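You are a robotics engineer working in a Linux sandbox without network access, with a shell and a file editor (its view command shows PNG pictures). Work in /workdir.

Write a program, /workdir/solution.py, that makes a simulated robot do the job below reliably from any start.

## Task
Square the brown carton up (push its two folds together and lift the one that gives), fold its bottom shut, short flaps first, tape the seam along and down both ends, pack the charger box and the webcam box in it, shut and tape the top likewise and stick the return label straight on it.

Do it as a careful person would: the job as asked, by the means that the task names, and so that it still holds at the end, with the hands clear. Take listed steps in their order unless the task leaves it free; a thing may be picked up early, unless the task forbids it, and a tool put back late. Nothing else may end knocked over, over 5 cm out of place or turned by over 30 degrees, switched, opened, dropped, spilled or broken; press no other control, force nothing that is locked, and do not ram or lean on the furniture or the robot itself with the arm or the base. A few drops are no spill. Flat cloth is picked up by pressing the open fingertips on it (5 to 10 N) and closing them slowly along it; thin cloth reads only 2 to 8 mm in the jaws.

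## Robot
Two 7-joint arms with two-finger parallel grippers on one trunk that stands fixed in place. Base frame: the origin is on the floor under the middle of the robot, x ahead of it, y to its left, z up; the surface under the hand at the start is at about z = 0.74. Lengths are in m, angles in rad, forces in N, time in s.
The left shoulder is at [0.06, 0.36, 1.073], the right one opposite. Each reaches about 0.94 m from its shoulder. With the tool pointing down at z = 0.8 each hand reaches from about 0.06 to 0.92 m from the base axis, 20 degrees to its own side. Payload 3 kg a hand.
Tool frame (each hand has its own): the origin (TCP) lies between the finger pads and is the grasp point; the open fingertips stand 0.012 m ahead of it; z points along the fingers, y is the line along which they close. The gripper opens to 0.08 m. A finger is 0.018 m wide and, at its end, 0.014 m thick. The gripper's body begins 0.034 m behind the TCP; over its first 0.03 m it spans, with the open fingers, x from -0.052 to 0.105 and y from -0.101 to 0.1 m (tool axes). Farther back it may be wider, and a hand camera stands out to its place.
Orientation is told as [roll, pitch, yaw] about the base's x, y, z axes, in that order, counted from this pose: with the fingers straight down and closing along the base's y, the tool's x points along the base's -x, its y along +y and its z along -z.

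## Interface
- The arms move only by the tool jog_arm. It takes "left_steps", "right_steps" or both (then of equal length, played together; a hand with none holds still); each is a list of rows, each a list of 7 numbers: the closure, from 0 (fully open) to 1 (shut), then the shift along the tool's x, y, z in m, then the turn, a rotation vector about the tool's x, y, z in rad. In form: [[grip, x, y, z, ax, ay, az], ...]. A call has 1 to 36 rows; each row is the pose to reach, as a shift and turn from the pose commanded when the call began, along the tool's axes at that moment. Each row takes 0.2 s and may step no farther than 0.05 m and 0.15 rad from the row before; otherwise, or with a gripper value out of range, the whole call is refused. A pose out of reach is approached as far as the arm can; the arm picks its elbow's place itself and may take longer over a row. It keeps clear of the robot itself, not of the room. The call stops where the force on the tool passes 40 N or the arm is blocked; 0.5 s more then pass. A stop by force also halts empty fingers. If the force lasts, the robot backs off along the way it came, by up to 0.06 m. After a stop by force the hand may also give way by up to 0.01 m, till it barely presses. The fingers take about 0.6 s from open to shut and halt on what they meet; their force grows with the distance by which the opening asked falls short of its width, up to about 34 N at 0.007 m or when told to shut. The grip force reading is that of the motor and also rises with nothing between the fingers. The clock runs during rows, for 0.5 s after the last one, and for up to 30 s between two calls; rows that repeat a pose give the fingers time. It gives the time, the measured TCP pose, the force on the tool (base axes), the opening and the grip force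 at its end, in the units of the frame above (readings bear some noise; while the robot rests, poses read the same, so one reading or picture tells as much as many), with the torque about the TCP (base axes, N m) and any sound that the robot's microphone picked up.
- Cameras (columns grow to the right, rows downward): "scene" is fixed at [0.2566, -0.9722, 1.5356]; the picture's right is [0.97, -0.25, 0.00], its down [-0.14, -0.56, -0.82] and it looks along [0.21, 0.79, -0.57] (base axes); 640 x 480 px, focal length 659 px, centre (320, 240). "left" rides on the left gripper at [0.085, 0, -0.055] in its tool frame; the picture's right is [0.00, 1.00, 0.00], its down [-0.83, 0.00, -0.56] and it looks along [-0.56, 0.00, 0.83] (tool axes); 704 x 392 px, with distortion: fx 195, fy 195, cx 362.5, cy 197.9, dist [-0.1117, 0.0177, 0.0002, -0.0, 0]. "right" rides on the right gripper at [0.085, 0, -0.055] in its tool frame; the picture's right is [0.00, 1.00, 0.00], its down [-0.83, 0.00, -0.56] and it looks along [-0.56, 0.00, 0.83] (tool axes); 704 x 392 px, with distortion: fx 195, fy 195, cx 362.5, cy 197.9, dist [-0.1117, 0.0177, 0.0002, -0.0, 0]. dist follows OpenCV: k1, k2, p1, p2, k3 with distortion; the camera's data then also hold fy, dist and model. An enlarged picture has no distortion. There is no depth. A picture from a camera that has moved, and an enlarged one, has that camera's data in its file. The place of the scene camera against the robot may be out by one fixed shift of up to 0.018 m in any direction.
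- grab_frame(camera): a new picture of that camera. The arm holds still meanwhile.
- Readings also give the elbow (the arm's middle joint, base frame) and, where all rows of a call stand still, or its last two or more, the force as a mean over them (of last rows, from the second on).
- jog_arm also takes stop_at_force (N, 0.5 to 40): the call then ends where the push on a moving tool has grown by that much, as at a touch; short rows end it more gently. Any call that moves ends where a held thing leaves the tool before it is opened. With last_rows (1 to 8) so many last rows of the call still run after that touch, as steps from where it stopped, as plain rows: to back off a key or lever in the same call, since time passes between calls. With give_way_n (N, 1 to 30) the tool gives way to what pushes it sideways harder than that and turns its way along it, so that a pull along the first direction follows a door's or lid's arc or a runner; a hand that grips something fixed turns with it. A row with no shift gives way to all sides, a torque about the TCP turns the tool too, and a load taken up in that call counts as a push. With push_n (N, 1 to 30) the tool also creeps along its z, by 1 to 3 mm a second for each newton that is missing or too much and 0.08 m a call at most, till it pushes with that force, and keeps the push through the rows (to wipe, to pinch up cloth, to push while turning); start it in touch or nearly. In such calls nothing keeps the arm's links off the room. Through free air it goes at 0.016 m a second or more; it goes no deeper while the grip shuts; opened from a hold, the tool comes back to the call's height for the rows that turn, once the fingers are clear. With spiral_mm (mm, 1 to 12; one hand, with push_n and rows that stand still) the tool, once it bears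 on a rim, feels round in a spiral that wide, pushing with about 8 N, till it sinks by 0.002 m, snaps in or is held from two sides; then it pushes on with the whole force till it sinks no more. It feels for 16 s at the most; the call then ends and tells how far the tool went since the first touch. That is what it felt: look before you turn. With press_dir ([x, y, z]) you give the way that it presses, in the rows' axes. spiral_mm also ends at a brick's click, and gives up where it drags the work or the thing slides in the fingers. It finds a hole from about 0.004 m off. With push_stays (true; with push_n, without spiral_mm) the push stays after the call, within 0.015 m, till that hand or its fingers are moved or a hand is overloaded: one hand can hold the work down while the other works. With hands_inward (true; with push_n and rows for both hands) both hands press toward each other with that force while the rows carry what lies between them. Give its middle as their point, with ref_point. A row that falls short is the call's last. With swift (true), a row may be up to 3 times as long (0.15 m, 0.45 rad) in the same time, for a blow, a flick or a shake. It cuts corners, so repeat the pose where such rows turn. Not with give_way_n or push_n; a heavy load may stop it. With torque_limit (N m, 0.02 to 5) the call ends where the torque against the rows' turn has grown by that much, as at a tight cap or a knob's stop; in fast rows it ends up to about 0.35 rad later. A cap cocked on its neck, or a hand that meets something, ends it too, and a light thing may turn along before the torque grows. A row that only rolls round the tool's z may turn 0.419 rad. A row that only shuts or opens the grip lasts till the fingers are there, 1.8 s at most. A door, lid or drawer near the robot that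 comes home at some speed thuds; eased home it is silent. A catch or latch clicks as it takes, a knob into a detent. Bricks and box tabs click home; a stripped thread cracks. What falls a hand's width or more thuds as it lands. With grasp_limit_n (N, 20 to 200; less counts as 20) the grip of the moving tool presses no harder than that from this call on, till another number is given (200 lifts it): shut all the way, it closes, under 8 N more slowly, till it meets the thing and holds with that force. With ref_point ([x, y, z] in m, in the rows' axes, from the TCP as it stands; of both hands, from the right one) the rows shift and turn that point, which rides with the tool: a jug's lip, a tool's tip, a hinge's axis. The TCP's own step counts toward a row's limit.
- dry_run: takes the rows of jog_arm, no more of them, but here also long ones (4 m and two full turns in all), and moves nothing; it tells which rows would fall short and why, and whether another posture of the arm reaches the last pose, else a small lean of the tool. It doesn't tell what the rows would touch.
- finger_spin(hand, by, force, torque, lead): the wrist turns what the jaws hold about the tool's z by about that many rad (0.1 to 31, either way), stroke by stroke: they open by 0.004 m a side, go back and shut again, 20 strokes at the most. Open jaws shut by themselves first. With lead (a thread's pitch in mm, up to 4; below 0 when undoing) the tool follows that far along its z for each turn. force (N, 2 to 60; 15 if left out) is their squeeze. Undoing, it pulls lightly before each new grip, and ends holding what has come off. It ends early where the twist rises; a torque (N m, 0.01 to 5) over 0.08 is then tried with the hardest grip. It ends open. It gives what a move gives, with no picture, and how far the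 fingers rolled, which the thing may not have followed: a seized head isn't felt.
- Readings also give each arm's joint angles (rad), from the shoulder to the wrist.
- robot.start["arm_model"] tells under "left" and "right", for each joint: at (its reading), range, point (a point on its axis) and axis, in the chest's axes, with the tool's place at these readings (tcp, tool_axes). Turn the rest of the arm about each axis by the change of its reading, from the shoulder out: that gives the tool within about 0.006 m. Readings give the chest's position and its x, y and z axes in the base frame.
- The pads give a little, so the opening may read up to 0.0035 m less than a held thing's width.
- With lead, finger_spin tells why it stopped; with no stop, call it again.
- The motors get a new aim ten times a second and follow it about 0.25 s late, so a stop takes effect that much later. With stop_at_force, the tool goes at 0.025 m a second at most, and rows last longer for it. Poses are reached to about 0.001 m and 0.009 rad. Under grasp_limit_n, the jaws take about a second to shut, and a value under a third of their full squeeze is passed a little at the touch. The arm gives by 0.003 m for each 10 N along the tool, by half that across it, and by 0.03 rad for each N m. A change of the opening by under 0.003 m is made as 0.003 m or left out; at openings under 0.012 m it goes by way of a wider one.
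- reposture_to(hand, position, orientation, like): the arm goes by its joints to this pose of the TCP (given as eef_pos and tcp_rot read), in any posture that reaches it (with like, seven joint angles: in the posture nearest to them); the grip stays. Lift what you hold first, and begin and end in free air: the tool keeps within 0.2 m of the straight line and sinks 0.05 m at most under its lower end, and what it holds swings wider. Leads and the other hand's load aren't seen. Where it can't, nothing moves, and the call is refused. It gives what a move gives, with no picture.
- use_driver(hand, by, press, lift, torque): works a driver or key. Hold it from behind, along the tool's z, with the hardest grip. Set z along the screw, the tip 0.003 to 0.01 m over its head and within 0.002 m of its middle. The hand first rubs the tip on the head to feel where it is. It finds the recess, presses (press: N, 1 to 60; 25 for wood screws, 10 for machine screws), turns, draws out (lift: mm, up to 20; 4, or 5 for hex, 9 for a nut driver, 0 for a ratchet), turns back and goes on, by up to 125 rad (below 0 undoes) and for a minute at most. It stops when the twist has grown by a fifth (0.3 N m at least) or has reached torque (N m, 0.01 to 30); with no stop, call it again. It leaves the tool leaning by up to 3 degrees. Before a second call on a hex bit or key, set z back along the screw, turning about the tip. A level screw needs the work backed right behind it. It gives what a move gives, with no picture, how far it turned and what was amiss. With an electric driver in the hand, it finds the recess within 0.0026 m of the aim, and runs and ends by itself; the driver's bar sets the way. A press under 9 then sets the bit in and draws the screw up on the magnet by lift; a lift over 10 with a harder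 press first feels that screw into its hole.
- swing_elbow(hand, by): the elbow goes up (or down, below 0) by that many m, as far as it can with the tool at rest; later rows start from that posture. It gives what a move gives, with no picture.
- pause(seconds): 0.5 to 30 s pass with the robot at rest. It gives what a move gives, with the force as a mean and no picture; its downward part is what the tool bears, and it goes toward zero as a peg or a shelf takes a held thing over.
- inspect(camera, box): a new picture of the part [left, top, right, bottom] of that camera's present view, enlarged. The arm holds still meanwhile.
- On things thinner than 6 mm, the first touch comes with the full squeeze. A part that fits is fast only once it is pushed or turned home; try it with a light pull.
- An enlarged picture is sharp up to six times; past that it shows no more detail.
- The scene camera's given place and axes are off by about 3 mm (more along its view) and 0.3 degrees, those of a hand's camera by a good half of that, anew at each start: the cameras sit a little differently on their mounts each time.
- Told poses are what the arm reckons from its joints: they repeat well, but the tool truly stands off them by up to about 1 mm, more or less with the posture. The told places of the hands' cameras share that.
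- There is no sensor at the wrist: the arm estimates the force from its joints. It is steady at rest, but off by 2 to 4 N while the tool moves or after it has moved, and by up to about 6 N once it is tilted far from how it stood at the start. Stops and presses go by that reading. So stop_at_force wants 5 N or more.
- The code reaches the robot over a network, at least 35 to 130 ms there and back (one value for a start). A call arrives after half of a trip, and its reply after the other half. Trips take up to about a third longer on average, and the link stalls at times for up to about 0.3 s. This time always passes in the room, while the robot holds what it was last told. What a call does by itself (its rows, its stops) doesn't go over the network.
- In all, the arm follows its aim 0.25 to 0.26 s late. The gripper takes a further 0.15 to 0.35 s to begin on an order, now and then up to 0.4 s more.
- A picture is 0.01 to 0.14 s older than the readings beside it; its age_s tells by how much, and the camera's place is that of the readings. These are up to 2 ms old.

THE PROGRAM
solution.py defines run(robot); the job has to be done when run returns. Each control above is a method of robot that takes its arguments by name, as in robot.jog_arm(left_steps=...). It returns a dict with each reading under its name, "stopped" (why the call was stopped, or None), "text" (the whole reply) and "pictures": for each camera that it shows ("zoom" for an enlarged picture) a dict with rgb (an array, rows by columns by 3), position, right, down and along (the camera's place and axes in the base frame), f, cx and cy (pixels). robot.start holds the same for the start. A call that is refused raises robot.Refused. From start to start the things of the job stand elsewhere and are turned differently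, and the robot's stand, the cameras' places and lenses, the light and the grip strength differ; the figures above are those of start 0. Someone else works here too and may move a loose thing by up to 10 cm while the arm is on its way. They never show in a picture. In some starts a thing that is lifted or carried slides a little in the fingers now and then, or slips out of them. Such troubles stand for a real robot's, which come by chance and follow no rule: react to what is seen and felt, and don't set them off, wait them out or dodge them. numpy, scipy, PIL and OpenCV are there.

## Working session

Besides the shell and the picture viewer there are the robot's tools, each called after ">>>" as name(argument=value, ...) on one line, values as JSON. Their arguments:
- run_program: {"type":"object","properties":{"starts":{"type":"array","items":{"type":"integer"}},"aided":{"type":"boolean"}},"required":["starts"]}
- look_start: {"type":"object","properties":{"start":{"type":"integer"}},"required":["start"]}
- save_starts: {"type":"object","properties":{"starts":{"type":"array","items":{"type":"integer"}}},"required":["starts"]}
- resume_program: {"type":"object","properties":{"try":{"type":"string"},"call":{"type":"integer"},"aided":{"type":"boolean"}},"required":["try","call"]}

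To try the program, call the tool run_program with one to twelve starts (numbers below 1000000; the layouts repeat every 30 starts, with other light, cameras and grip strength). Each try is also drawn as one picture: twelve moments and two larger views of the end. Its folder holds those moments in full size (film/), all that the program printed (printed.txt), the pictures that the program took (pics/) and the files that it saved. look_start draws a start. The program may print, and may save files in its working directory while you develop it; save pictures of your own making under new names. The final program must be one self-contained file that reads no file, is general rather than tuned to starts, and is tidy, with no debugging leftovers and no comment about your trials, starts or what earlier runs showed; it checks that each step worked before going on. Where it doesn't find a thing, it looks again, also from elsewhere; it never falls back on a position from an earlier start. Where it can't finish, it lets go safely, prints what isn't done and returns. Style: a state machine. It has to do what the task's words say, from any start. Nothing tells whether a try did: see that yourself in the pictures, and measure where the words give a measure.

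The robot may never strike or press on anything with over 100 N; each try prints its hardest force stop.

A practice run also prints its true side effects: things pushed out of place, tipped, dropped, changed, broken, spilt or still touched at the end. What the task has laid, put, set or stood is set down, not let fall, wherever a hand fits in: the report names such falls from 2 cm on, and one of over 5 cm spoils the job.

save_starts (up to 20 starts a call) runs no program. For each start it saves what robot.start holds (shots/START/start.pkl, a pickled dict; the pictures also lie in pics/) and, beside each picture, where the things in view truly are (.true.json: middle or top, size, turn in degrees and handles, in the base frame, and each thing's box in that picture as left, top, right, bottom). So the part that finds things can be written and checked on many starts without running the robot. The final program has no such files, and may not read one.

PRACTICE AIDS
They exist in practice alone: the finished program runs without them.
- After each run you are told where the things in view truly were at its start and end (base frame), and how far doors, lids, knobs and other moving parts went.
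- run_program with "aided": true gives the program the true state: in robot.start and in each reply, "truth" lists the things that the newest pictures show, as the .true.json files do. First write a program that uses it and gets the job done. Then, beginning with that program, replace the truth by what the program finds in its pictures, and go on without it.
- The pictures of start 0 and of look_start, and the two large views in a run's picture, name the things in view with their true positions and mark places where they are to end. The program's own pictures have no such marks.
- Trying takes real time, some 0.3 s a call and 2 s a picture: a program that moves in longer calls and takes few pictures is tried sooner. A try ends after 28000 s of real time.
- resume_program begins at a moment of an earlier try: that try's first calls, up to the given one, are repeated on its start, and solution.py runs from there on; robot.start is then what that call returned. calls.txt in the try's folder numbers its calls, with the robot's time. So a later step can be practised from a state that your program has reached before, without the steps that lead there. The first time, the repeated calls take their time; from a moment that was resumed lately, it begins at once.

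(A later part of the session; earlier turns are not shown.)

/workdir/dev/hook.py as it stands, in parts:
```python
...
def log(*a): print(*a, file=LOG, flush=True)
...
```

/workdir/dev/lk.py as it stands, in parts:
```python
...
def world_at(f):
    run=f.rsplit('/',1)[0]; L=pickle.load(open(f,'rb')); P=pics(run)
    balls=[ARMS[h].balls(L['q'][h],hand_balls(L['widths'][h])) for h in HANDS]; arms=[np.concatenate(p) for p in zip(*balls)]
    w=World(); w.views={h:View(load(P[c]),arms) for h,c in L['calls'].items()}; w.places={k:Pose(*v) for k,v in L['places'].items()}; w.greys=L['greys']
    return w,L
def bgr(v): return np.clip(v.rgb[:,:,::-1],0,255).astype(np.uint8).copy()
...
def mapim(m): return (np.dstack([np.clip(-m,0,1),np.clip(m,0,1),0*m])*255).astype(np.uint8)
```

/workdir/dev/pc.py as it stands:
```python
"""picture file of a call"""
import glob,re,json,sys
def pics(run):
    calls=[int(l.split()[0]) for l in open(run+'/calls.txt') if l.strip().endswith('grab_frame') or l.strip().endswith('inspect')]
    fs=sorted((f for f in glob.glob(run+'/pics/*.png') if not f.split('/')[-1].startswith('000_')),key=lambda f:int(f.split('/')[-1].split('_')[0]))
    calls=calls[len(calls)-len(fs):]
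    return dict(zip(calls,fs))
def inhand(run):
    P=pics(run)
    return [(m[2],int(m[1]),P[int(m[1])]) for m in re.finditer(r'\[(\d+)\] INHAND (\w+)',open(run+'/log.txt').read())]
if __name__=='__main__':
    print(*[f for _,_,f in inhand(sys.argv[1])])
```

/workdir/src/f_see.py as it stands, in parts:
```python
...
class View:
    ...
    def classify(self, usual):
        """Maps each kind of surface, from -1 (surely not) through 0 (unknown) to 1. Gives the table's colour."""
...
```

```bash
cd /workdir; sed -n 420,800p src/h_job.py
```

```text
        self.world.places['carton'] = end
        rig.go(way.outline(start, end)[-1])
        return end

    def stand_up(self):
        """Stands the tube on its top flaps."""
        self.fallback = self.check_standing
        self.choose_work_place()
        end = self.turn(STANDING_UP, *self.landing(STANDING_UP, self.world.places['carton'], self.work_place))
        self.world.expect_carton(end, standing(False, UNFOLDED, UNFOLDED))
        return self.check_standing

    def check_standing(self):
        place = self.world.places['carton']
        if self.look_round((place, standing(False, UNFOLDED, UNFOLDED)), (place, lying(90))):
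            self.fallback = self.stand_up
            raise Trouble('the carton still lies on its side')
        return self.carry

    def turn_over(self):
        """Turns the carton onto its taped bottom."""
        self.fallback = self.check_upright
        self.upright = True
        self.choose_work_place()
        start = self.world.places['carton']
        landing = self.landing(TURNING_OVER, start, self.work_place)
        if landing[0] < 0.35:
            def demands(place):
                yield self.turning(TURNING_OVER, (place, place))
                yield self.turning(shifting(BOTTOM), (start, place))
            stage = self.places_by(self.open_places(), (SIDE, END), (0.03, 0.0), demands, 0.5)
            if stage[0] > landing[0] + 0.1:
                landing = self.landing(TURNING_OVER, self.turn(shifting(BOTTOM), *stage), self.work_place)
        self.world.expect_carton(self.turn(TURNING_OVER, *landing), standing(True, UNFOLDED, UNFOLDED))
        return self.check_upright

    def check_upright(self):
        place = self.world.places['carton']
        self.look_round((place, standing(True, UNFOLDED, UNFOLDED)))
        place = self.world.places['carton']
        if self.world.share('tape', place @ plate(-0.015, 0.015, -0.09, 0.09, BOTTOM)) > 0.4:
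            self.upright, self.fallback = False, self.turn_over
            self.world.expect_carton(place, standing(False, TAPED, TAPED))
            raise Trouble('the taped bottom is still on top')
        return self.carry

    def carry(self):
        """Takes the carton by its short flaps to the work place."""
        rig, end = self.rig, self.work_place
        far, angle = end.gap_to(self.world.places['carton'])
        if far > 0.01 or angle > 0.05:
            start, _ = self.hover('carton', lambda at: {0: carrying(self.crease, at, end)}, 0.4)
            steps = carrying(self.crease, start, end)
            rig.go(steps[1], stride=0.02)
            rig.grip(1, *HANDS)
            if min(rig.width(hand) for hand in HANDS) < 0.0012:
                raise Trouble('a short flap is not between the fingers')
            rig.go(steps[2:-1], stride=0.015, turn=0.06)
            rig.grip(0.4, *HANDS)
            rig.go(steps[-1])
            self.world.places['carton'] = end
        return self.spread if self.upright else self.fold_short

    # ------------------------------------------------------------ states: flaps

    def flap_angles(self, place, long, short):
        """Looks at the upper flaps: gives the angles of the two long ones."""
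        self.world.expect_carton(place, standing(self.upright, long, short))
        self.look()
        self.find('carton')
        return self.world.extras['carton'][:2]

    def spread(self):
        rig = self.rig
        place, near = self.hover('carton', spreading_options, 1)
        steps = along(place, spreading(near))
        rig.go(steps[1], stride=0.02)
        rig.go(steps[2:-3], stride=0.008)
        rig.wait(6)
        rig.go(steps[-3:], stride=0.015)
        if max(self.flap_angles(place, SPREAD, UNFOLDED)) > -25:
            raise Trouble('a long flap does not stay spread')
        return self.free_box

    def fold_short(self):
        rig, crease = self.rig, self.crease
        place, lean = self.hover('carton', lambda at: short_options(at, crease), 0)
        steps = short_options(place, crease)[lean]
        rig.go(steps[1], stride=0.02)
        rig.go(steps[2:-3], stride=0.008)
        rig.wait(15)
        rig.go(steps[-3], stride=0.008)
        rig.go(steps[-2:])
        self.world.expect_carton(place, standing(self.upright, SPREAD if self.upright else UNFOLDED, LEVEL))
        return self.fold_long

    def fold_long(self):
        rig, crease = self.rig, self.crease
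        place, near = self.hover('carton', lambda at: long_options(at, crease, self.upright), 1)
        steps = long_options(place, crease, self.upright)[near]
        rig.go(steps[1], stride=0.02)
        if rig.move(steps[2:-5], stride=0.008, stop_at_force=20):
            self.fallback = self.fold_short
            raise Trouble('the short flaps are in the way of the long ones')
        rig.go(steps[-5:-3], stride=0.008)
        rig.wait(10)
        rig.go(steps[-3:], stride=0.015)
        if min(self.flap_angles(place, SPRUNG, LEVEL)) < 38:
            raise Trouble('a long flap has sprung back too far')
        self.done.add(f'fold the {self.side}')
        return self.take_gun

    # ------------------------------------------------------------ states: tape

    def grasp_gun(self):
        rig = self.rig
        place, _ = self.hover('tape gun', lambda at: {0: along(at, taking_gun())}, 0.3, ['table'])
        _, near, grip = along(place, taking_gun())
        rig.go(near)
        rig.go(grip, stride=0.008, stop_at_force=12)
        rig.grip(1, 'right')
        self.load, self.gun_grip = 'tape gun', GUN_GRIP
        if not self.holds('tape gun'):
            raise Trouble('the tape gun was not gripped')
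        self.gun_home = self.gun_home or place
        return place

    def release_gun(self, place):
        over, near, grip = along(place, taking_gun(self.gun_grip))
        self.rig.move(grip, stride=0.005, stop_at_force=10)
        self.rig.grip(0.3, 'right')
        self.load, self.gun_grip, self.world.places['tape gun'] = None, GUN_GRIP, place
        self.rig.go([near, over])

    def beside_home(self, by):
        """The gun's own place, moved that far toward the table's right edge if there is room."""
        table = self.world.places['table']
        return self.gun_home.shifted(-np.clip((table.inverse() @ self.gun_home.p)[1] + 0.355, 0, by) * table.R[:, 1])

    def take_gun(self):
        taped = f'tape the {self.side}' in self.done
        if not self.holds('tape gun'):
            if not taped and not self.can_tape():
                return self.bring_back
            over, near, _ = along(self.grasp_gun(), taking_gun())
            self.rig.go(near, stride=0.01)
            self.rig.go(over)
        return self.put_gun_back if taped else self.check_grip

    def bring_back(self):
        """Moves the carton, its flaps folded, from where it has strayed to a place where it can be taped."""
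        ways = shifting(self.top)
        self.choose_work_place()
        self.turn(ways, self.merit(self.turning(ways, (self.world.places['carton'], self.work_place))), self.work_place)
        self.look_round((self.work_place, self.world.shapes['carton']))
        if not self.can_tape():
            raise Trouble('the carton has not reached the work place')
        return self.take_gun

    def check_grip(self):
        """Measures how the gun sits in the fingers and, with the same camera, where the seam is."""
        self.fallback = self.take_gun
        options = showing_options(self.world.places['carton'], self.top)
        self.shape_hands(0, gun=True)
        _, over_carton = options[self.approach(options, self.scene())]
        self.rig.grip(0, 'left')
        self.look(at_gun=True)
        self.world.classify()
        slip, share = locate_held_gun(self.world.views['left'], self.rig.pose('right') @ GUN_GRIP.inverse())
        if share < 0.35:
            self.fallback = self.put_gun_back
            raise Trouble('the tape gun does not sit in the fingers as it should')
        self.gun_grip = slip.inverse() @ GUN_GRIP
        self.rig.go(over_carton)
        self.look()
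        self.find('carton')
        if not self.can_tape():
            self.fallback = self.put_gun_back
            raise Trouble('the carton cannot be taped where it stands')
        return self.tape

    def tape(self):
        rig, top, place = self.rig, self.top, self.world.places['carton']
        self.fallback = self.take_gun
        self.shape_hands(0.35, gun=True)
        self.approach({0: along(place, taping(top, self.gun_grip))}, self.scene('carton'))
        rig.grip(0.35, 'left')
        self.look()
        far, angle = self.find('carton').gap_to(place)
        if far > 0.02 or angle > 0.08:
            raise Trouble('the carton has been moved')
        stroke = TapeStroke(rig, place, top, self.gun_grip)
        stroke.run()
        self.world.expect_carton(stroke.place, standing(self.upright, TAPED, TAPED))
        self.done.add(f'tape the {self.side}')
        return self.put_gun_back

    def put_gun_back(self):
        self.fallback = self.take_gun
        self.shape_hands(0.35, gun=True)
        leeways = (0, GUN_LEEWAY / 2, GUN_LEEWAY) if self.upright else (GUN_LEEWAY, 0)
        options = {by: along(self.beside_home(by), taking_gun(self.gun_grip)) for by in leeways}
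        leeway = self.approach(options, self.scene('table', 'tape gun'), 0.25)
        self.rig.go(options[leeway][1])
        self.release_gun(self.beside_home(leeway))
        self.look(['right'])
        far, angle = self.find('tape gun').gap_to(self.gun_home)
        if far > 0.047 or angle > 0.35:
            raise Trouble('the tape gun does not lie in its place')
        if f'tape the {self.side}' not in self.done:
            return self.take_gun
        if self.upright:
            self.done.add('put the tape gun back')
        return self.check_tape

    def check_tape(self):
        self.hover('carton', lambda at: {turn: [placed(at, over_ends(self.top, turn))] for turn in (0, 20, -20)}, 0)
        if not self.world.taped(self.top):
            self.done -= {f'tape the {self.side}', 'put the tape gun back'}
            self.fallback = self.take_gun
            raise Trouble('the tape does not cover the seam and both ends')
        return self.take_label if self.upright else self.turn_over

    # ------------------------------------------------------------ states: packing

    def packing_options(self, place):
        box, carton = PARCELS[self.parcel], self.world.places['carton']
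        return {(turn, facing): box.packing(place, turn, carton, facing) for facing in (-1, 1) for turn in (0, 180)}

    def drawing_options(self, start, end):
        return {turn: PARCELS[self.parcel].drawing(start, end, turn) for turn in range(0, 360, 45)}

    def free_box(self):
        """Draws the next box away from its neighbours if the hand would not fit round it."""
        rig, name = self.rig, self.parcel
        merit, end = self.taking_place()
        if merit <= 0:
            self.fallback = self.check_box
            raise Trouble(f'there is no room round the {name}')
        if self.world.places[name].gap_to(end) > (1e-6, 1e-6):
            start, turn = self.hover(name, lambda at: self.drawing_options(at, end), 0.7)
            _, near, *drawn, away = self.drawing_options(start, end)[turn]
            rig.go(near)
            rig.go(drawn, stride=0.005, turn=0.04)
            rig.go(away, stride=0.02)
            self.world.places[name] = end
        return self.take_box

    def take_box(self):
        rig, name = self.rig, self.parcel
        self.fallback = self.check_box
        place, self.packing = self.hover(name, self.packing_options, 0.08, ['table', 'carton'])
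        _, take, lifted, over, leave = self.packing_options(place)[self.packing]
        rig.go(raised(take, 0.04))
        rig.go(take, stride=0.008, stop_at_force=12)
        rig.grip(1, 'left')
        self.load = name
        if not self.holds(name):
            raise Trouble(f'the {name} was not gripped')
        rig.go(raised(take, 0.03), stride=0.01)
        rig.go(lifted)
        return self.stow_box

    def stow_box(self):
        rig, name = self.rig, self.parcel
        self.fallback = self.check_box
        *_, over, leave = self.packing_options(self.world.places[name])[self.packing]
        rig.go(over)
        rig.go(raised(leave, 0.03), stride=0.015)
        rig.move(leave, stride=0.004, stop_at_force=12)
        rig.grip(0.1, 'left')
        self.load = None
        rig.go(over, stride=0.02)
        return self.check_box

    def check_box(self):
        """Sees where the box has ended up: in the hand still, in the carton, or on the table."""
        world, name = self.world, self.parcel
        if self.holds(name):
            return self.stow_box
        self.look_round((world.places['carton'], world.shapes['carton']))
        if world.share(PARCELS[name].shaded, world.places['carton'] @ plate(-0.06, 0.06, -0.095, 0.095, 0.1)) < 0.05:
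            self.fallback = self.free_box
            raise Trouble(f'the {name} is not in the carton')
        del world.places[name]
        self.done.add(f'pack the {name}')
        return self.free_box if self.parcel else self.fold_short

    def put_box_back(self):
        _, take, lifted, _, _ = self.packing_options(self.world.places[self.parcel])[self.packing]
        self.rig.go(lifted)
        self.rig.move(take, stride=0.005, stop_at_force=7)
        self.rig.grip(0.08, 'left')
        self.load = None
        self.rig.go(lifted)

    # ------------------------------------------------------------ states: label

    def take_label(self):
        rig = self.rig
        place, self.label_side = self.hover('label', peeling_options, 0.62, ['table'])
        steps = along(place, peeling(self.label_side))
        rig.go(steps[1], stride=0.02)
        rig.go(steps[2], stride=0.01)
        rig.grip(1, 'left')
        self.load = 'label'
        rig.move(steps[3:], stride=0.006)
        self.look(['left'])
        if self.world.share('white', place @ LABEL_FACE) > 0.3:
            self.load = None
            raise Trouble('the label is still on the feeder')
        self.world.shapes['label'] = FEEDER
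        return self.stick_label

    def stick_label(self):
        rig, side = self.rig, self.label_side
        place, across = self.hover('carton', lambda at: labelling_options(at, side), 1)
        *lay, press, slide_off, away = along(place, labelling(across, side))
        rig.go(lay[1], stride=0.015)
        rig.go([*lay[2:], press], stride=0.005)
        rig.grip(0.85, 'left')
        self.load = None
        rig.go(slide_off, stride=0.004)
        rig.go(away, stride=0.015)
        self.fallback = self.check_label
        for closure in (1, 0.5):
            rig.go([placed(place, {'right': dabbing(across, -0.048, 0.02, 5)})] * 4, closure=closure)
            for where in np.linspace(-0.048, 0.048, 6):
                rig.move(along(place, smoothing(across, where)), stride=0.004, turn=0.05)
        rig.go(raised({'right': rig.aim['right']}, 0.1))
        return self.check_label

    def check_label(self):
        self.look_from(*LOOKOUTS)
        self.find('carton')
        turn = self.world.label_on_lid()
        if turn is None:
            self.fallback = self.stick_label
            raise Trouble('the label is not on the lid')
        if abs(turn) > 8:
            self.fallback = None
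            raise Trouble(f'the label is stuck on {turn:.0f} degrees askew')
        self.done.add('stick the label')
        return None


def along(place, steps):
    return [placed(place, step) for step in steps]


def short_options(place, crease):
    return {lean: along(place, short_fold(crease, lean)) for lean in (0, 15)}


def long_options(place, crease, spread):
    return {near: along(place, long_fold(crease, spread, near)) for near in HANDS}


def showing_options(place, top):
    return {way: along(place, showing_gun(top, *way)) for way in ((-0.12, 60), (-0.08, 45), (-0.12, 30), (-0.02, 30))}


def spreading_options(place):
    return {near: along(place, spreading(near)) for near in HANDS}


def peeling_options(place):
    return {side: along(place, peeling(side)) for side in (1, -1)}


def labelling_options(place, side):
    return {across: along(place, labelling(across, side)) for across in (0.031, -0.031)}


def run(robot):
    job = Job(robot)
    job.run(job.survey)
```

```bash
cd /workdir; cat src/e_rig.py src/c_plan.py
```

```text
# ---------------------------------------------------------------- the robot

class Trouble(Exception):
    """A step did not work out."""


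class Rig:
    """The robot with its newest readings and the poses it was last told; moves are given in the base frame."""

    def __init__(self, robot):
        self.robot = robot
        self.readings = dict(robot.start)
        self.aim = {hand: self.pose(hand) for hand in HANDS}
        self.closure = dict.fromkeys(HANDS, 0.0)
        self.sounds = []

    def call(self, control, **arguments):
        reply = getattr(self.robot, control)(**arguments)
        self.readings.update(reply)
        self.sounds += re.findall(r'\w+', str(reply.get('heard') or ''))
        return reply

    def pose(self, hand):
        turn = Rotation.from_euler('xyz', self.readings[hand + '_tcp_rot']).as_matrix()
        return Pose(vec(*self.readings[hand + '_eef_pos']), turn @ DOWN)

    def force(self, hand):
        return vec(*self.readings[hand + '_wrist_force'])

    def width(self, hand):
        return self.readings[hand + '_width']

    @property
    def postures(self):
        return {hand: vec(*self.readings[hand + '_joint angles']) for hand in HANDS}

    def move(self, steps, stride=0.03, turn=0.12, closure=None, **options):
        """Takes the hands through the steps ({hand: pose}, one or a list). Gives why it was stopped, if it was."""
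        steps = [steps] if isinstance(steps, dict) else list(steps)
        if closure is not None:
            self.closure.update(dict.fromkeys(steps[0], closure))
        fine = subdivide([self.aim, *steps], stride, turn)
        while fine:
            count = next((i for i, step in enumerate(fine[:36])
                          if any(self.aim[hand].gap_to(pose)[1] > 1.3 for hand, pose in step.items())), 36)
            batch, fine = fine[:count], fine[count:]
            rows = {hand + '_steps': [self.row(hand, step[hand]) for step in batch] for hand in batch[0]}
            try:
                stopped = self.call('jog_arm', **rows, **options)['stopped']
            except self.robot.Refused as refusal:
                return str(refusal)
            self.aim.update(batch[-1])
            if not stopped and any(pose.gap_to(self.pose(hand))[0] > 0.02 for hand, pose in batch[-1].items()):
                stopped = 'a hand fell short of its aim'
            if stopped:
                self.aim = {hand: self.pose(hand) for hand in HANDS}
                return stopped
        return None

    def row(self, hand, pose):
        change = self.aim[hand].inverse() @ pose
        return [self.closure[hand], *change.p.tolist(), *Rotation.from_matrix(change.R).as_rotvec().tolist()]

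    def go(self, steps, **options):
        """A move that is not meant to be stopped."""
        stopped = self.move(steps, **options)
        if stopped:
            raise Trouble(f'a move was stopped: {stopped}')

    def grip(self, closure, *hands):
        self.go([{hand: self.aim[hand] for hand in hands}] * 3, closure=closure)

    def wait(self, seconds):
        self.call('pause', seconds=seconds)

    def repose(self, hand, pose, like):
        """Goes by the joints to a pose, in the posture nearest to the given one. Tells whether the robot took it on."""
        try:
            stopped = self.call('reposture_to', hand=hand, position=pose.p.tolist(), like=like.tolist(),
                                orientation=Rotation.from_matrix(pose.R @ DOWN).as_euler('xyz').tolist())['stopped']
        except self.robot.Refused:
            return False
        self.aim[hand] = pose
        if stopped:
            self.aim = {hand: self.pose(hand) for hand in HANDS}
            raise Trouble(f'a change of posture was stopped: {stopped}')
        return True

    def picture(self, camera):
        return self.call('grab_frame', camera=camera)['pictures'][camera]

# ---------------------------------------------------------------- planning

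Plan = namedtuple('Plan', 'merit postures why')
Scene = namedtuple('Scene', 'avoided touched')
MAST = Block.on(spot(0, 0, 0), (-0.03, -0.03, 0.2), (0.03, 0.03, 0.65))


class Planner:
    """Rates paths by how far they keep the arms from joint limits, obstacles and each other.

    A merit of 0 means touching; it nears 1 as all margins grow. A scene names the blocks that are avoided
    altogether, and those that the hands may touch and only the links have to stay clear of.
    """

    def __init__(self, start):
        self.arms = {hand: Arm(hand, start) for hand in HANDS}
        self.tool_balls = dict.fromkeys(HANDS, hand_balls(0.08))
        self.random = np.random.default_rng(0)
        self.parked = {hand: arm.solve(vec(0, -0.6, 0, 2.4, 0, 1.2, 0)[None],
                                       Pose(vec(0.4, 0.47 * HANDS[hand], 1.17), DOWN), 20)[0][0]
                       for hand, arm in self.arms.items()}

    def balls(self, hand, q):
        return self.arms[hand].balls(q, self.tool_balls[hand])

    @staticmethod
    def margins(balls, scene):
        """Clearances by name, in units of what counts as comfortable."""
        def part(which):
            return balls[0][..., which, :], balls[1][which]
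        margins = {'own arm': ball_gap(part(UPPER_ARM), part(WRIST_ON)) / 0.04}
        for name, block in scene.avoided.items():
            margins[name] = np.minimum(block.clearance(*part(LINKS)) / 0.04, block.clearance(*part(HAND)) / block.berth)
        for name, block in scene.touched.items():
            margins[name] = block.clearance(*part(LINKS)) / 0.04
        return margins

    def choices(self, hand, poses, scene, posture):
        """The better ways for one arm to follow the poses, as (merit, cost, start posture, balls, tightest margin)."""
        arm = self.arms[hand]
        paths = arm.follow(arm.postures(poses[0]), poses)
        if not len(paths):
            return []
        centres, radii = self.balls(hand, paths)
        margins = {**self.margins((centres, radii), scene), 'joint limit': arm.slack(paths) / 0.25,
                   'singularity': (arm.agility(paths) - 0.01) / 0.04}
        margins = {name: margin.min(1) for name, margin in margins.items()}
        merits = np.tanh(np.min(list(margins.values()), 0))
        costs = 0.03 * np.abs(paths[..., [2, 4]]).mean((1, 2)) + 0.01 * np.abs(paths[:, 0] - posture).max(1)
        return [(merits[i], costs[i], paths[i, 0], (centres[i], radii),
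                 f'{hand} {min(margins, key=lambda name: margins[name][i])}') for i in np.argsort(costs - merits)[:10]]

    def hand_merit(self, hand, poses, scene):
        """How clear the hand itself keeps of the blocks, whatever the posture, and of which it is least clear."""
        balls = self.tool_balls[hand]
        centres = np.array([pose @ balls[:, :3] for pose in poses])
        merits = [(math.tanh(block.clearance(centres, balls[:, 3]).min() / block.berth), f'{hand} {name}')
                  for name, block in scene.avoided.items()]
        return min(merits, default=(1.0, hand))

    def rate(self, steps, scene, postures, least=0.0):
        """The best start postures for the steps. An arm that takes no part stays in the given posture.

        No postures are sought where the merit cannot reach `least`.
        """
        fine = steps[:1] + subdivide(steps, 0.04, 0.17)
        merit, why = min(self.hand_merit(hand, [step[hand] for step in fine], scene) for hand in steps[0])
        if merit < least:
            return Plan(min(merit, -0.01), None, why)
        choices = {}
        for hand in HANDS:
            if hand in steps[0]:
                choices[hand] = self.choices(hand, [step[hand] for step in fine], scene, postures[hand])
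            else:
                choices[hand] = [(1.0, 0.0, postures[hand], self.balls(hand, postures[hand]), '')]
            if not choices[hand]:
                return Plan(-1.0, None, f'{hand} reach')
            merit, why = max((choice[0], choice[4]) for choice in choices[hand])
            if merit < least:
                return Plan(min(merit, -0.01), None, why)
        best = Plan(-2.0, None, '')
        for left, right in itertools.product(*choices.values()):
            if min(left[0], right[0]) > best.merit:
                apart = math.tanh(ball_gap(left[3], right[3]).min() / 0.03)
                merit, why = min((left[0], left[4]), (right[0], right[4]), (apart, 'other arm'))
                merit = min(merit, 0.8 * merit + 0.1 * (left[0] + right[0])) - abs(merit) * (left[1] + right[1])
                best = max(best, Plan(merit, {'left': left[2], 'right': right[2]}, why), key=lambda plan: plan.merit)
        return best

    def leg(self, hand, goal, scene, postures):
        """A way by the joints for one arm: its merit and the postures to pass."""
        arm, start = self.arms[hand], postures[hand]
        other = next(self.balls(name, postures[name]) for name in HANDS if name != hand)
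        shares = np.linspace(0, 1, 24)[:, None]
        vias = ((start + goal) / 2)[None]
        for spread in (0.3, 0.6, None):
            paths = np.concatenate([start + (vias[:, None] - start) * shares,
                                    vias[:, None] + (goal - vias[:, None]) * shares], 1)
            balls = self.balls(hand, paths)
            mast = 0.25 + np.maximum(MAST.clearance(*balls) / 0.06 + 0.3, 0)
            ease = np.tanh(np.min([*self.margins(balls, scene).values(), ball_gap(balls, other) / 0.04, mast], 0))
            lengths = np.linalg.norm(np.diff(paths, axis=1), axis=2).sum(1)
            best = np.argmax(ease.min(1) + 0.3 * ease.mean(1) - 0.03 * lengths)
            ends = min(ease[best, 0], ease[best, -1], 0.8)
            if spread is None or ease[best].min() > ends - 0.05:
                merit = ease[best].min() if ends < 0 else min(1.0, (ease[best].min() + 0.05) / (ends + 0.05))
                return merit, [vias[best], goal]
            middles = np.repeat([vias[best], (start + goal) / 2, self.parked[hand]], 25, 0)
            drawn = np.clip(middles + self.random.normal(0, spread, middles.shape), arm.low + 0.1, arm.high - 0.1)
            vias = np.vstack([vias[best], drawn])

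    def route(self, goals, scene, postures):
        """Legs (hand, postures to pass) that bring both arms to their goals, one arm at a time, and their merit."""
        moving = [(hand, goal) for hand, goal in goals.items() if np.abs(goal - postures[hand]).max() > 0.01]
        orders = [moving, moving[::-1]][:len(moving)]
        orders += [[(hand, self.parked[hand]), *(move for move in moving if move[0] != hand), (hand, goals[hand])]
                   for hand in HANDS]
        orders += [[*self.parked.items(), *goals.items()]]
        best = (-2.0, [])
        for order in orders if moving else [[]]:
            merit, legs, now = 1.0, [], dict(postures)
            for hand, goal in order:
                if merit > best[0]:
                    ease, passing = self.leg(hand, goal, scene, now)
                    merit, now[hand] = min(merit, ease), goal
                    legs.append((hand, passing))
            best = max(best, (merit, legs), key=lambda way: way[0])
            if best[0] > 0.8:
                break
        return best
```

```bash
cd /workdir; head -40 runs/070_start72/log.txt; ls runs/070_start72 | head -50; echo; head -30 runs/070_start85/log.txt; ls runs/070_start85 | head -40; cat dev/lk.py
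```

```text
[0] == survey t=0.0
  plan 0 0.98 right joint limit
  route 1.00 ['left', 'right']
  [1] rep left FL[1.1, 0.0, -0.7] FR[0.0, 0.2, -0.1] w 0.0802 0.0802  
  [2] rep left FL[2.5, 1.3, -0.7] FR[-0.1, -2.5, -1.2] w 0.0802 0.0802  
  [3] rep right FL[1.3, 0.5, -0.8] FR[0.9, -0.6, -0.1] w 0.0802 0.0802  
  [4] rep right FL[1.3, 0.5, -0.7] FR[-0.5, -0.4, -0.2] w 0.0802 0.0802  
  [5] jog LR FL[1.5, 0.3, -0.7] FR[-0.9, -0.9, 0.5] w 0.0802 0.0802  
  [7] spy table m=0.31 [ 0.309 -0.611] 30.1 ex=[] 
  plan 0 0.98 right joint limit
  route 1.00 ['left', 'right']
  [8] rep left FL[1.3, 0.5, -0.6] FR[-1.0, -0.7, 0.5] w 0.0802 0.0802  
  [9] rep left FL[1.4, 0.5, -0.7] FR[-1.1, -0.7, 0.6] w 0.0802 0.0802  
  [10] rep right FL[1.4, 0.5, -0.6] FR[-0.9, -0.7, 0.5] w 0.0802 0.0802  
  [11] rep right FL[1.4, 0.4, -0.6] FR[-0.8, -0.7, 0.6] w 0.0802 0.0802  
  [12] jog LR FL[1.3, 0.6, -0.6] FR[-0.9, -0.9, 0.4] w 0.0802 0.0802  
  [14] spy table m=0.30 [ 0.304 -0.605] 29.7 ex=[] 
  plan 0 0.98 right joint limit
  route 1.00 ['left', 'right']
  [15] rep left FL[1.8, -0.2, 1.2] FR[0.8, -1.0, -0.6] w 0.0802 0.0802  
  [16] rep left FL[0.9, -1.8, 1.6] FR[-0.1, -1.6, 1.0] w 0.0802 0.0802  
  [17] rep right FL[2.3, -0.4, 1.6] FR[0.2, 0.0, 0.0] w 0.0802 0.0802  
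  [18] rep right FL[1.9, 0.9, 1.9] FR[-0.4, -2.3, 0.3] w 0.0802 0.0802  
  [19] jog LR FL[1.9, 1.2, 1.6] FR[0.1, -2.4, -0.1] w 0.0802 0.0802  
  [21] spy table m=0.22 [ 0.43 -0.03] -90.9 ex=[] 
  plan 0 0.98 right joint limit
  route 1.00 ['left', 'right']
  [22] rep left FL[2.4, 0.0, -1.3] FR[0.3, -1.1, -0.4] w 0.0802 0.0802  
  [23] rep left FL[1.9, 1.8, 0.5] FR[-0.8, -0.8, -0.8] w 0.0802 0.0802  
  [24] rep right FL[0.9, 0.2, 0.5] FR[1.1, 0.3, -0.6] w 0.0802 0.0802  
  [25] rep right FL[2.3, 0.2, 0.6] FR[2.2, -0.4, 0.3] w 0.0802 0.0802  
  [26] jog LR FL[2.5, 0.4, 0.5] FR[2.4, -0.8, 0.0] w 0.0802 0.0802  
  [28] spy table m=0.38 [ 0.414 -0.7  ] -2.8 ex=[] 
  [28] spy leaflet m=0.00 [ 0.998 -1.311] 123.4 ex=[] 
  plan 0 0.98 right joint limit
  route 1.00 ['left', 'right']
  [29] rep left FL[1.7, -2.0, -0.4] FR[1.4, -1.5, -0.3] w 0.0802 0.0802  
  [30] rep left FL[2.1, 0.4, -0.6] FR[0.9, -1.2, -1.5] w 0.0802 0.0802  
  [31] rep right FL[2.1, 0.4, 0.2] FR[-0.5, -0.2, 0.3] w 0.0802 0.0802  
  [32] rep right FL[1.1, -0.3, 0.3] FR[-0.9, -1.4, -0.7] w 0.0802 0.0802  
calls.txt
film
film.png
log.txt
look_006.pkl
look_013.pkl
look_020.pkl
look_027.pkl
look_034.pkl
look_041.pkl
look_048.pkl
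look_056.pkl
look_063.pkl
look_070.pkl
look_077.pkl
look_084.pkl
look_091.pkl
look_098.pkl
look_106.pkl
look_113.pkl
look_120.pkl
look_127.pkl
look_134.pkl
look_141.pkl
look_148.pkl
look_156.pkl
pics
printed.txt
solution.py
spy_007_tab.jpg
spy_014_tab.jpg
spy_021_tab.jpg
spy_028_lea.jpg
spy_028_tab.jpg
spy_035_lea.jpg
spy_042_lea.jpg
spy_049_lea.jpg
spy_057_tab.jpg
spy_064_tab.jpg
spy_078_lea.jpg
spy_078_tab.jpg
spy_085_lea.jpg
spy_092_lea.jpg
spy_099_lea.jpg
spy_107_tab.jpg
spy_114_tab.jpg
spy_128_lea.jpg
spy_128_tab.jpg
spy_135_lea.jpg
spy_142_lea.jpg

[0] == survey t=0.0
  plan 0 0.98 right joint limit
  route 1.00 ['left', 'right']
  [1] rep left FL[-0.1, -0.4, 0.1] FR[-0.5, -0.1, 0.8] w 0.0801 0.0801  
  [2] rep left FL[-0.2, 0.2, 1.0] FR[-0.7, -1.5, 1.1] w 0.0801 0.0801  
  [3] rep right FL[-0.4, -0.5, 0.0] FR[-0.6, -0.2, -0.9] w 0.0801 0.0801  
  [4] rep right FL[-0.2, 0.5, -0.9] FR[0.9, -0.8, -1.1] w 0.0801 0.0801  
  [5] jog LR FL[0.0, 0.5, -1.2] FR[1.2, -0.7, -0.9] w 0.0801 0.0801  
  [7] spy table m=0.24 [ 0.631 -0.09 ] 35.3 ex=[] 
  plan 0 0.98 right joint limit
  route 1.00 ['left', 'right']
  [8] rep left FL[-0.1, 0.5, -0.8] FR[1.2, -0.7, -0.9] w 0.0801 0.0801  
  [9] rep left FL[-0.2, 0.6, -1.0] FR[1.3, -0.7, -0.9] w 0.0801 0.0801  
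  [10] rep right FL[-0.1, 0.5, -0.9] FR[1.1, -0.8, -1.1] w 0.0801 0.0801  
  [11] rep right FL[-0.2, 0.3, -1.0] FR[1.2, -0.7, -1.0] w 0.0801 0.0801  
  [12] jog LR FL[-0.1, 0.6, -1.1] FR[1.2, -0.8, -1.0] w 0.0801 0.0801  
  [14] spy table m=0.24 [ 0.629 -0.092] 33.8 ex=[] 
  plan 0 0.98 right joint limit
  route 1.00 ['left', 'right']
  [15] rep left FL[-0.5, -0.4, 0.4] FR[0.4, -0.4, 0.3] w 0.0801 0.0801  
  [16] rep left FL[-0.6, -0.2, 0.7] FR[-0.5, -0.3, -0.9] w 0.0801 0.0801  
  [17] rep right FL[-0.9, -1.0, 0.4] FR[-1.3, -2.3, 1.2] w 0.0801 0.0801  
  [18] rep right FL[-0.1, -1.5, -0.8] FR[-1.5, -2.4, 1.1] w 0.0801 0.0801  
  [19] jog LR FL[-0.3, -1.7, -0.6] FR[-1.5, -2.5, 1.1] w 0.0801 0.0801  
  [21] spy table m=0.25 [ 0.393 -0.105] -90.0 ex=[] 
  plan 0 0.98 right joint limit
  route 1.00 ['left', 'right']
  [22] rep left FL[1.2, -0.7, 0.4] FR[-1.5, -2.3, 0.9] w 0.0801 0.0801  
  [23] rep left FL[-0.3, -0.6, -1.0] FR[-1.4, -2.2, 1.1] w 0.0801 0.0801  
  [24] rep right FL[-0.2, -1.1, -0.5] FR[-0.3, -1.0, 0.6] w 0.0801 0.0801  
calls.txt
film
film.png
log.txt
look_006.pkl
look_013.pkl
look_020.pkl
look_027.pkl
look_035.pkl
look_042.pkl
look_049.pkl
look_056.pkl
look_064.pkl
look_071.pkl
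look_078.pkl
look_085.pkl
look_093.pkl
look_100.pkl
look_107.pkl
look_114.pkl
pics
printed.txt
solution.py
spy_007_tab.jpg
spy_014_tab.jpg
spy_021_tab.jpg
spy_028_tab.jpg
spy_036_tab.jpg
spy_043_tab.jpg
spy_050_tab.jpg
spy_057_tab.jpg
spy_065_tab.jpg
spy_072_tab.jpg
spy_079_tab.jpg
spy_086_tab.jpg
spy_094_tab.jpg
spy_101_tab.jpg
spy_108_tab.jpg
spy_115_tab.jpg
st_000_survey.pkl
"""load a look: views(run, n)"""
import sys,glob,json,pickle
sys.path.insert(0,'/workdir/dev')
exec(''.join(open(f).read() for f in sorted(glob.glob('/workdir/src/*.py'))))
from PIL import Image
from pc import pics
np.set_printoptions(precision=3,suppress=True,linewidth=200)
START=pickle.load(open('/workdir/shots/16/start.pkl','rb')); ARMS={h:Arm(h,START) for h in HANDS}
def load(f):
    d=json.load(open(f[:-4]+'.json')); d['rgb']=np.array(Image.open(f).convert('RGB')); return d
def world_at(f):
    run=f.rsplit('/',1)[0]; L=pickle.load(open(f,'rb')); P=pics(run)
    balls=[ARMS[h].balls(L['q'][h],hand_balls(L['widths'][h])) for h in HANDS]; arms=[np.concatenate(p) for p in zip(*balls)]
    w=World(); w.views={h:View(load(P[c]),arms) for h,c in L['calls'].items()}; w.places={k:Pose(*v) for k,v in L['places'].items()}; w.greys=L['greys']
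    return w,L
def bgr(v): return np.clip(v.rgb[:,:,::-1],0,255).astype(np.uint8).copy()
def draw(im,v,faces,col=(0,255,0)):
    cv2.drawContours(im,cv2.findContours(v.silhouette(faces),cv2.RETR_LIST,cv2.CHAIN_APPROX_NONE)[0],-1,col,1); return im
def mapim(m): return (np.dstack([np.clip(-m,0,1),np.clip(m,0,1),0*m])*255).astype(np.uint8)
```

```bash
cd /workdir; cat > /tmp/t1.py <<'E'
exec(open('/workdir/dev/lk.py').read())
ims=[]
for f in ('runs/070_start72/look_006.pkl','runs/070_start85/look_006.pkl'):
    w,L=world_at(f); w.classify()
    for h,v in w.views.items():
        ims.append(np.hstack([bgr(v),mapim(v.maps['grey'])]))
        print(f,h,np.exp(w.greys[h]))
cv2.imwrite('/tmp/a.jpg',np.vstack(ims))
E
python /tmp/t1.py
```

```text
runs/070_start72/look_006.pkl left [173.154 171.801 172.019]
runs/070_start72/look_006.pkl right [121.592 124.872 106.36 ]
runs/070_start85/look_006.pkl left [155.671 154.649 144.575]
runs/070_start85/look_006.pkl right [146. 146. 142.]
```

View /tmp/a.jpg

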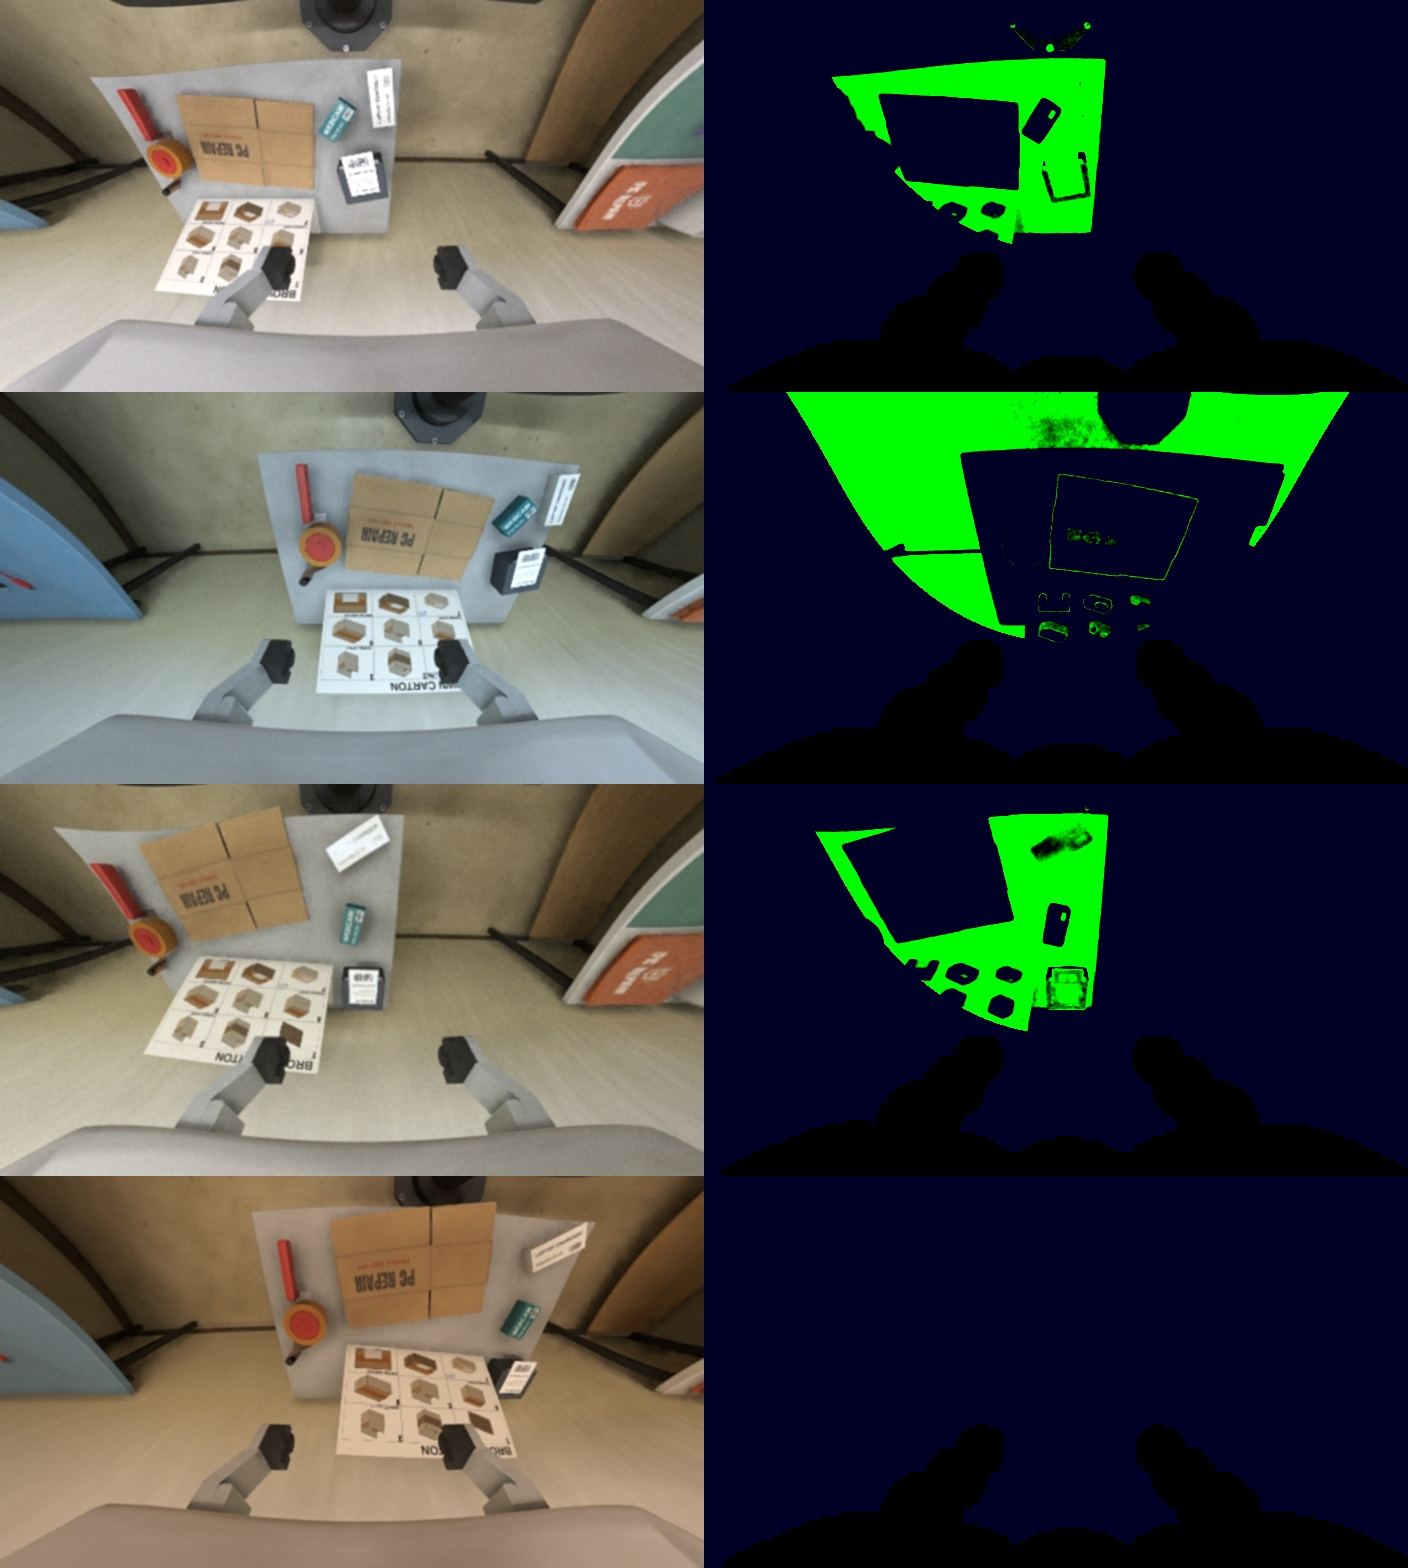

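```bash
cd /workdir; cat > /tmp/t2.py <<'E'
exec(open('/workdir/dev/lk.py').read())
import os
seen=set()
for d in sorted(glob.glob('runs/0[5-7]*_start*')):
    s=d.split('start')[1]
    ls=sorted(glob.glob(d+'/look_*.pkl'))
    if s in seen or not ls or int(ls[0][-7:-4])>12 or not os.path.exists(d+'/pics'): continue
    try: w,L=world_at(ls[0])
    except Exception as e: print(d,e); continue
    seen.add(s)
    w.classify()
    out=d[5:]
    for h,v in w.views.items():
        logs=np.log(v.rgb)
        hs=np.median(logs[345:385,250:470].reshape(-1,3),0)
        g=w.greys[h]
        t=lambda a: a[[0,2]]-a[1]
        out+=f' | {h[0]} house {t(hs)} lvl {np.exp(hs[1]):.0f} table-house {t(g)-t(hs)} dl {g[1]-hs[1]:.2f}'
    print(out)
E
python /tmp/t2.py
```

```text
051_start31 | l house [ 0.013 -0.022] lvl 134 table-house [-0.023  0.005] dl 0.05 | r house [-0.004 -0.052] lvl 125 table-house [-0.018  0.005] dl 0.03
051_start32 | l house [ 0.035 -0.023] lvl 122 table-house [-0.023 -0.012] dl 0.23 | r house [0.007 0.002] lvl 139 table-house [-0.017 -0.011] dl 0.18
051_start33 | l house [ 0.041 -0.035] lvl 180 table-house [-0.029 -0.007] dl 0.01 | r house [ 0.017 -0.043] lvl 154 table-house [-0.019 -0.007] dl 0.02
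051_start34 | l house [ 0.026 -0.037] lvl 168 table-house [-0.021  0.002] dl 0.10 | r house [ 0.092 -0.088] lvl 145 table-house [-0.019  0.003] dl 0.08
051_start35 | l house [ 0.057 -0.064] lvl 150 table-house [-0.025 -0.003] dl 0.02 | r house [ 0.108 -0.092] lvl 153 table-house [-0.021 -0.004] dl -0.01
051_start38 | l house [ 0.057 -0.102] lvl 142 table-house [-0.028  0.006] dl -0.03 | r house [-0.004 -0.06 ] lvl 154 table-house [-0.024  0.004] dl -0.09
051_start39 | l house [ 0.039 -0.055] lvl 159 table-house [-0.018 -0.001] dl 0.16 | r house [ 0.052 -0.038] lvl 130 table-house [-0.014 -0.005] dl 0.16
051_start47 | l house [ 0.019 -0.062] lvl 152 table-house [-0.018  0.001] dl 0.09 | r house [ 0.007 -0.073] lvl 148 table-house [-0.016  0.003] dl 0.08
067_start36 | l house [ 0.014 -0.043] lvl 150 table-house [-0.029  0.013] dl -0.03 | r house [-0.021 -0.008] lvl 139 table-house [-0.025  0.014] dl -0.01
067_start37 | l house [-0.017 -0.029] lvl 125 table-house [-0.017  0.006] dl 0.19 | r house [ 0.012 -0.012] lvl 137 table-house [-0.01  -0.001] dl 0.08
067_start40 | l house [-0.035 -0.022] lvl 149 table-house [-0.028  0.006] dl 0.06 | r house [ 0.037 -0.07 ] lvl 149 table-house [-0.022  0.005] dl 0.00
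067_start41 | l house [ 0.03  -0.041] lvl 134 table-house [-0.02   0.006] dl 0.07 | r house [ 0.036 -0.058] lvl 154 table-house [-0.021  0.008] dl 0.00
067_start44 | l house [ 0.001 -0.044] lvl 135 table-house [-0.027  0.005] dl 0.04 | r house [ 0.007 -0.044] lvl 116 table-house [-0.022  0.003] dl -0.00
067_start45 | l house [ 0.062 -0.054] lvl 147 table-house [-0.016  0.016] dl 0.06 | r house [ 0.055 -0.088] lvl 159 table-house [-0.016  0.018] dl 0.04
067_start53 | l house [ 0.041 -0.109] lvl 143 table-house [-0.025  0.01 ] dl 0.05 | r house [ 0.009 -0.092] lvl 142 table-house [-0.022  0.021] dl 0.18
070_start60 | l house [ 0.01  -0.024] lvl 140 table-house [-0.022  0.   ] dl 0.03 | r house [ 0.009 -0.031] lvl 153 table-house [-0.017 -0.001] dl 0.01
070_start72 | l house [ 0.027 -0.001] lvl 159 table-house [-0.019  0.003] dl 0.08 | r house [-0.097  0.053] lvl 148 table-house [ 0.07  -0.213] dl -0.17
070_start73 | l house [ 0.027 -0.073] lvl 141 table-house [-0.019  0.003] dl 0.01 | r house [ 0.004 -0.062] lvl 158 table-house [-0.017  0.001] dl 0.05
070_start78 | l house [ 0.024 -0.079] lvl 147 table-house [-0.017  0.002] dl 0.09 | r house [ 0.015 -0.093] lvl 146 table-house [-0.014  0.003] dl 0.11
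070_start79 | l house [ 0.029 -0.034] lvl 153 table-house [-0.017 -0.004] dl 0.05 | r house [-0.011 -0.002] lvl 146 table-house [-0.014 -0.002] dl 0.01
070_start80 | l house [ 0.016 -0.068] lvl 139 table-house [-0.019 -0.002] dl 0.08 | r house [ 0.013 -0.097] lvl 140 table-house [-0.015 -0.001] dl 0.09
070_start81 | l house [ 0.031 -0.01 ] lvl 171 table-house [-0.019  0.003] dl 0.09 | r house [-0.029  0.001] lvl 141 table-house [-0.015  0.   ] dl 0.12
070_start82 | l house [ 0.03  -0.029] lvl 167 table-house [-0.024  0.018] dl -0.05 | r house [ 0.018 -0.024] lvl 168 table-house [-0.02   0.016] dl -0.07
070_start84 | l house [ 0.022 -0.023] lvl 158 table-house [-0.013 -0.008] dl 0.07 | r house [ 0.004 -0.01 ] lvl 163 table-house [-0.009 -0.009] dl -0.06
070_start85 | l house [ 0.023 -0.066] lvl 151 table-house [-0.017 -0.001] dl 0.02 | r house [ 0.158 -0.174] lvl 126 table-house [-0.158  0.146] dl 0.15
```

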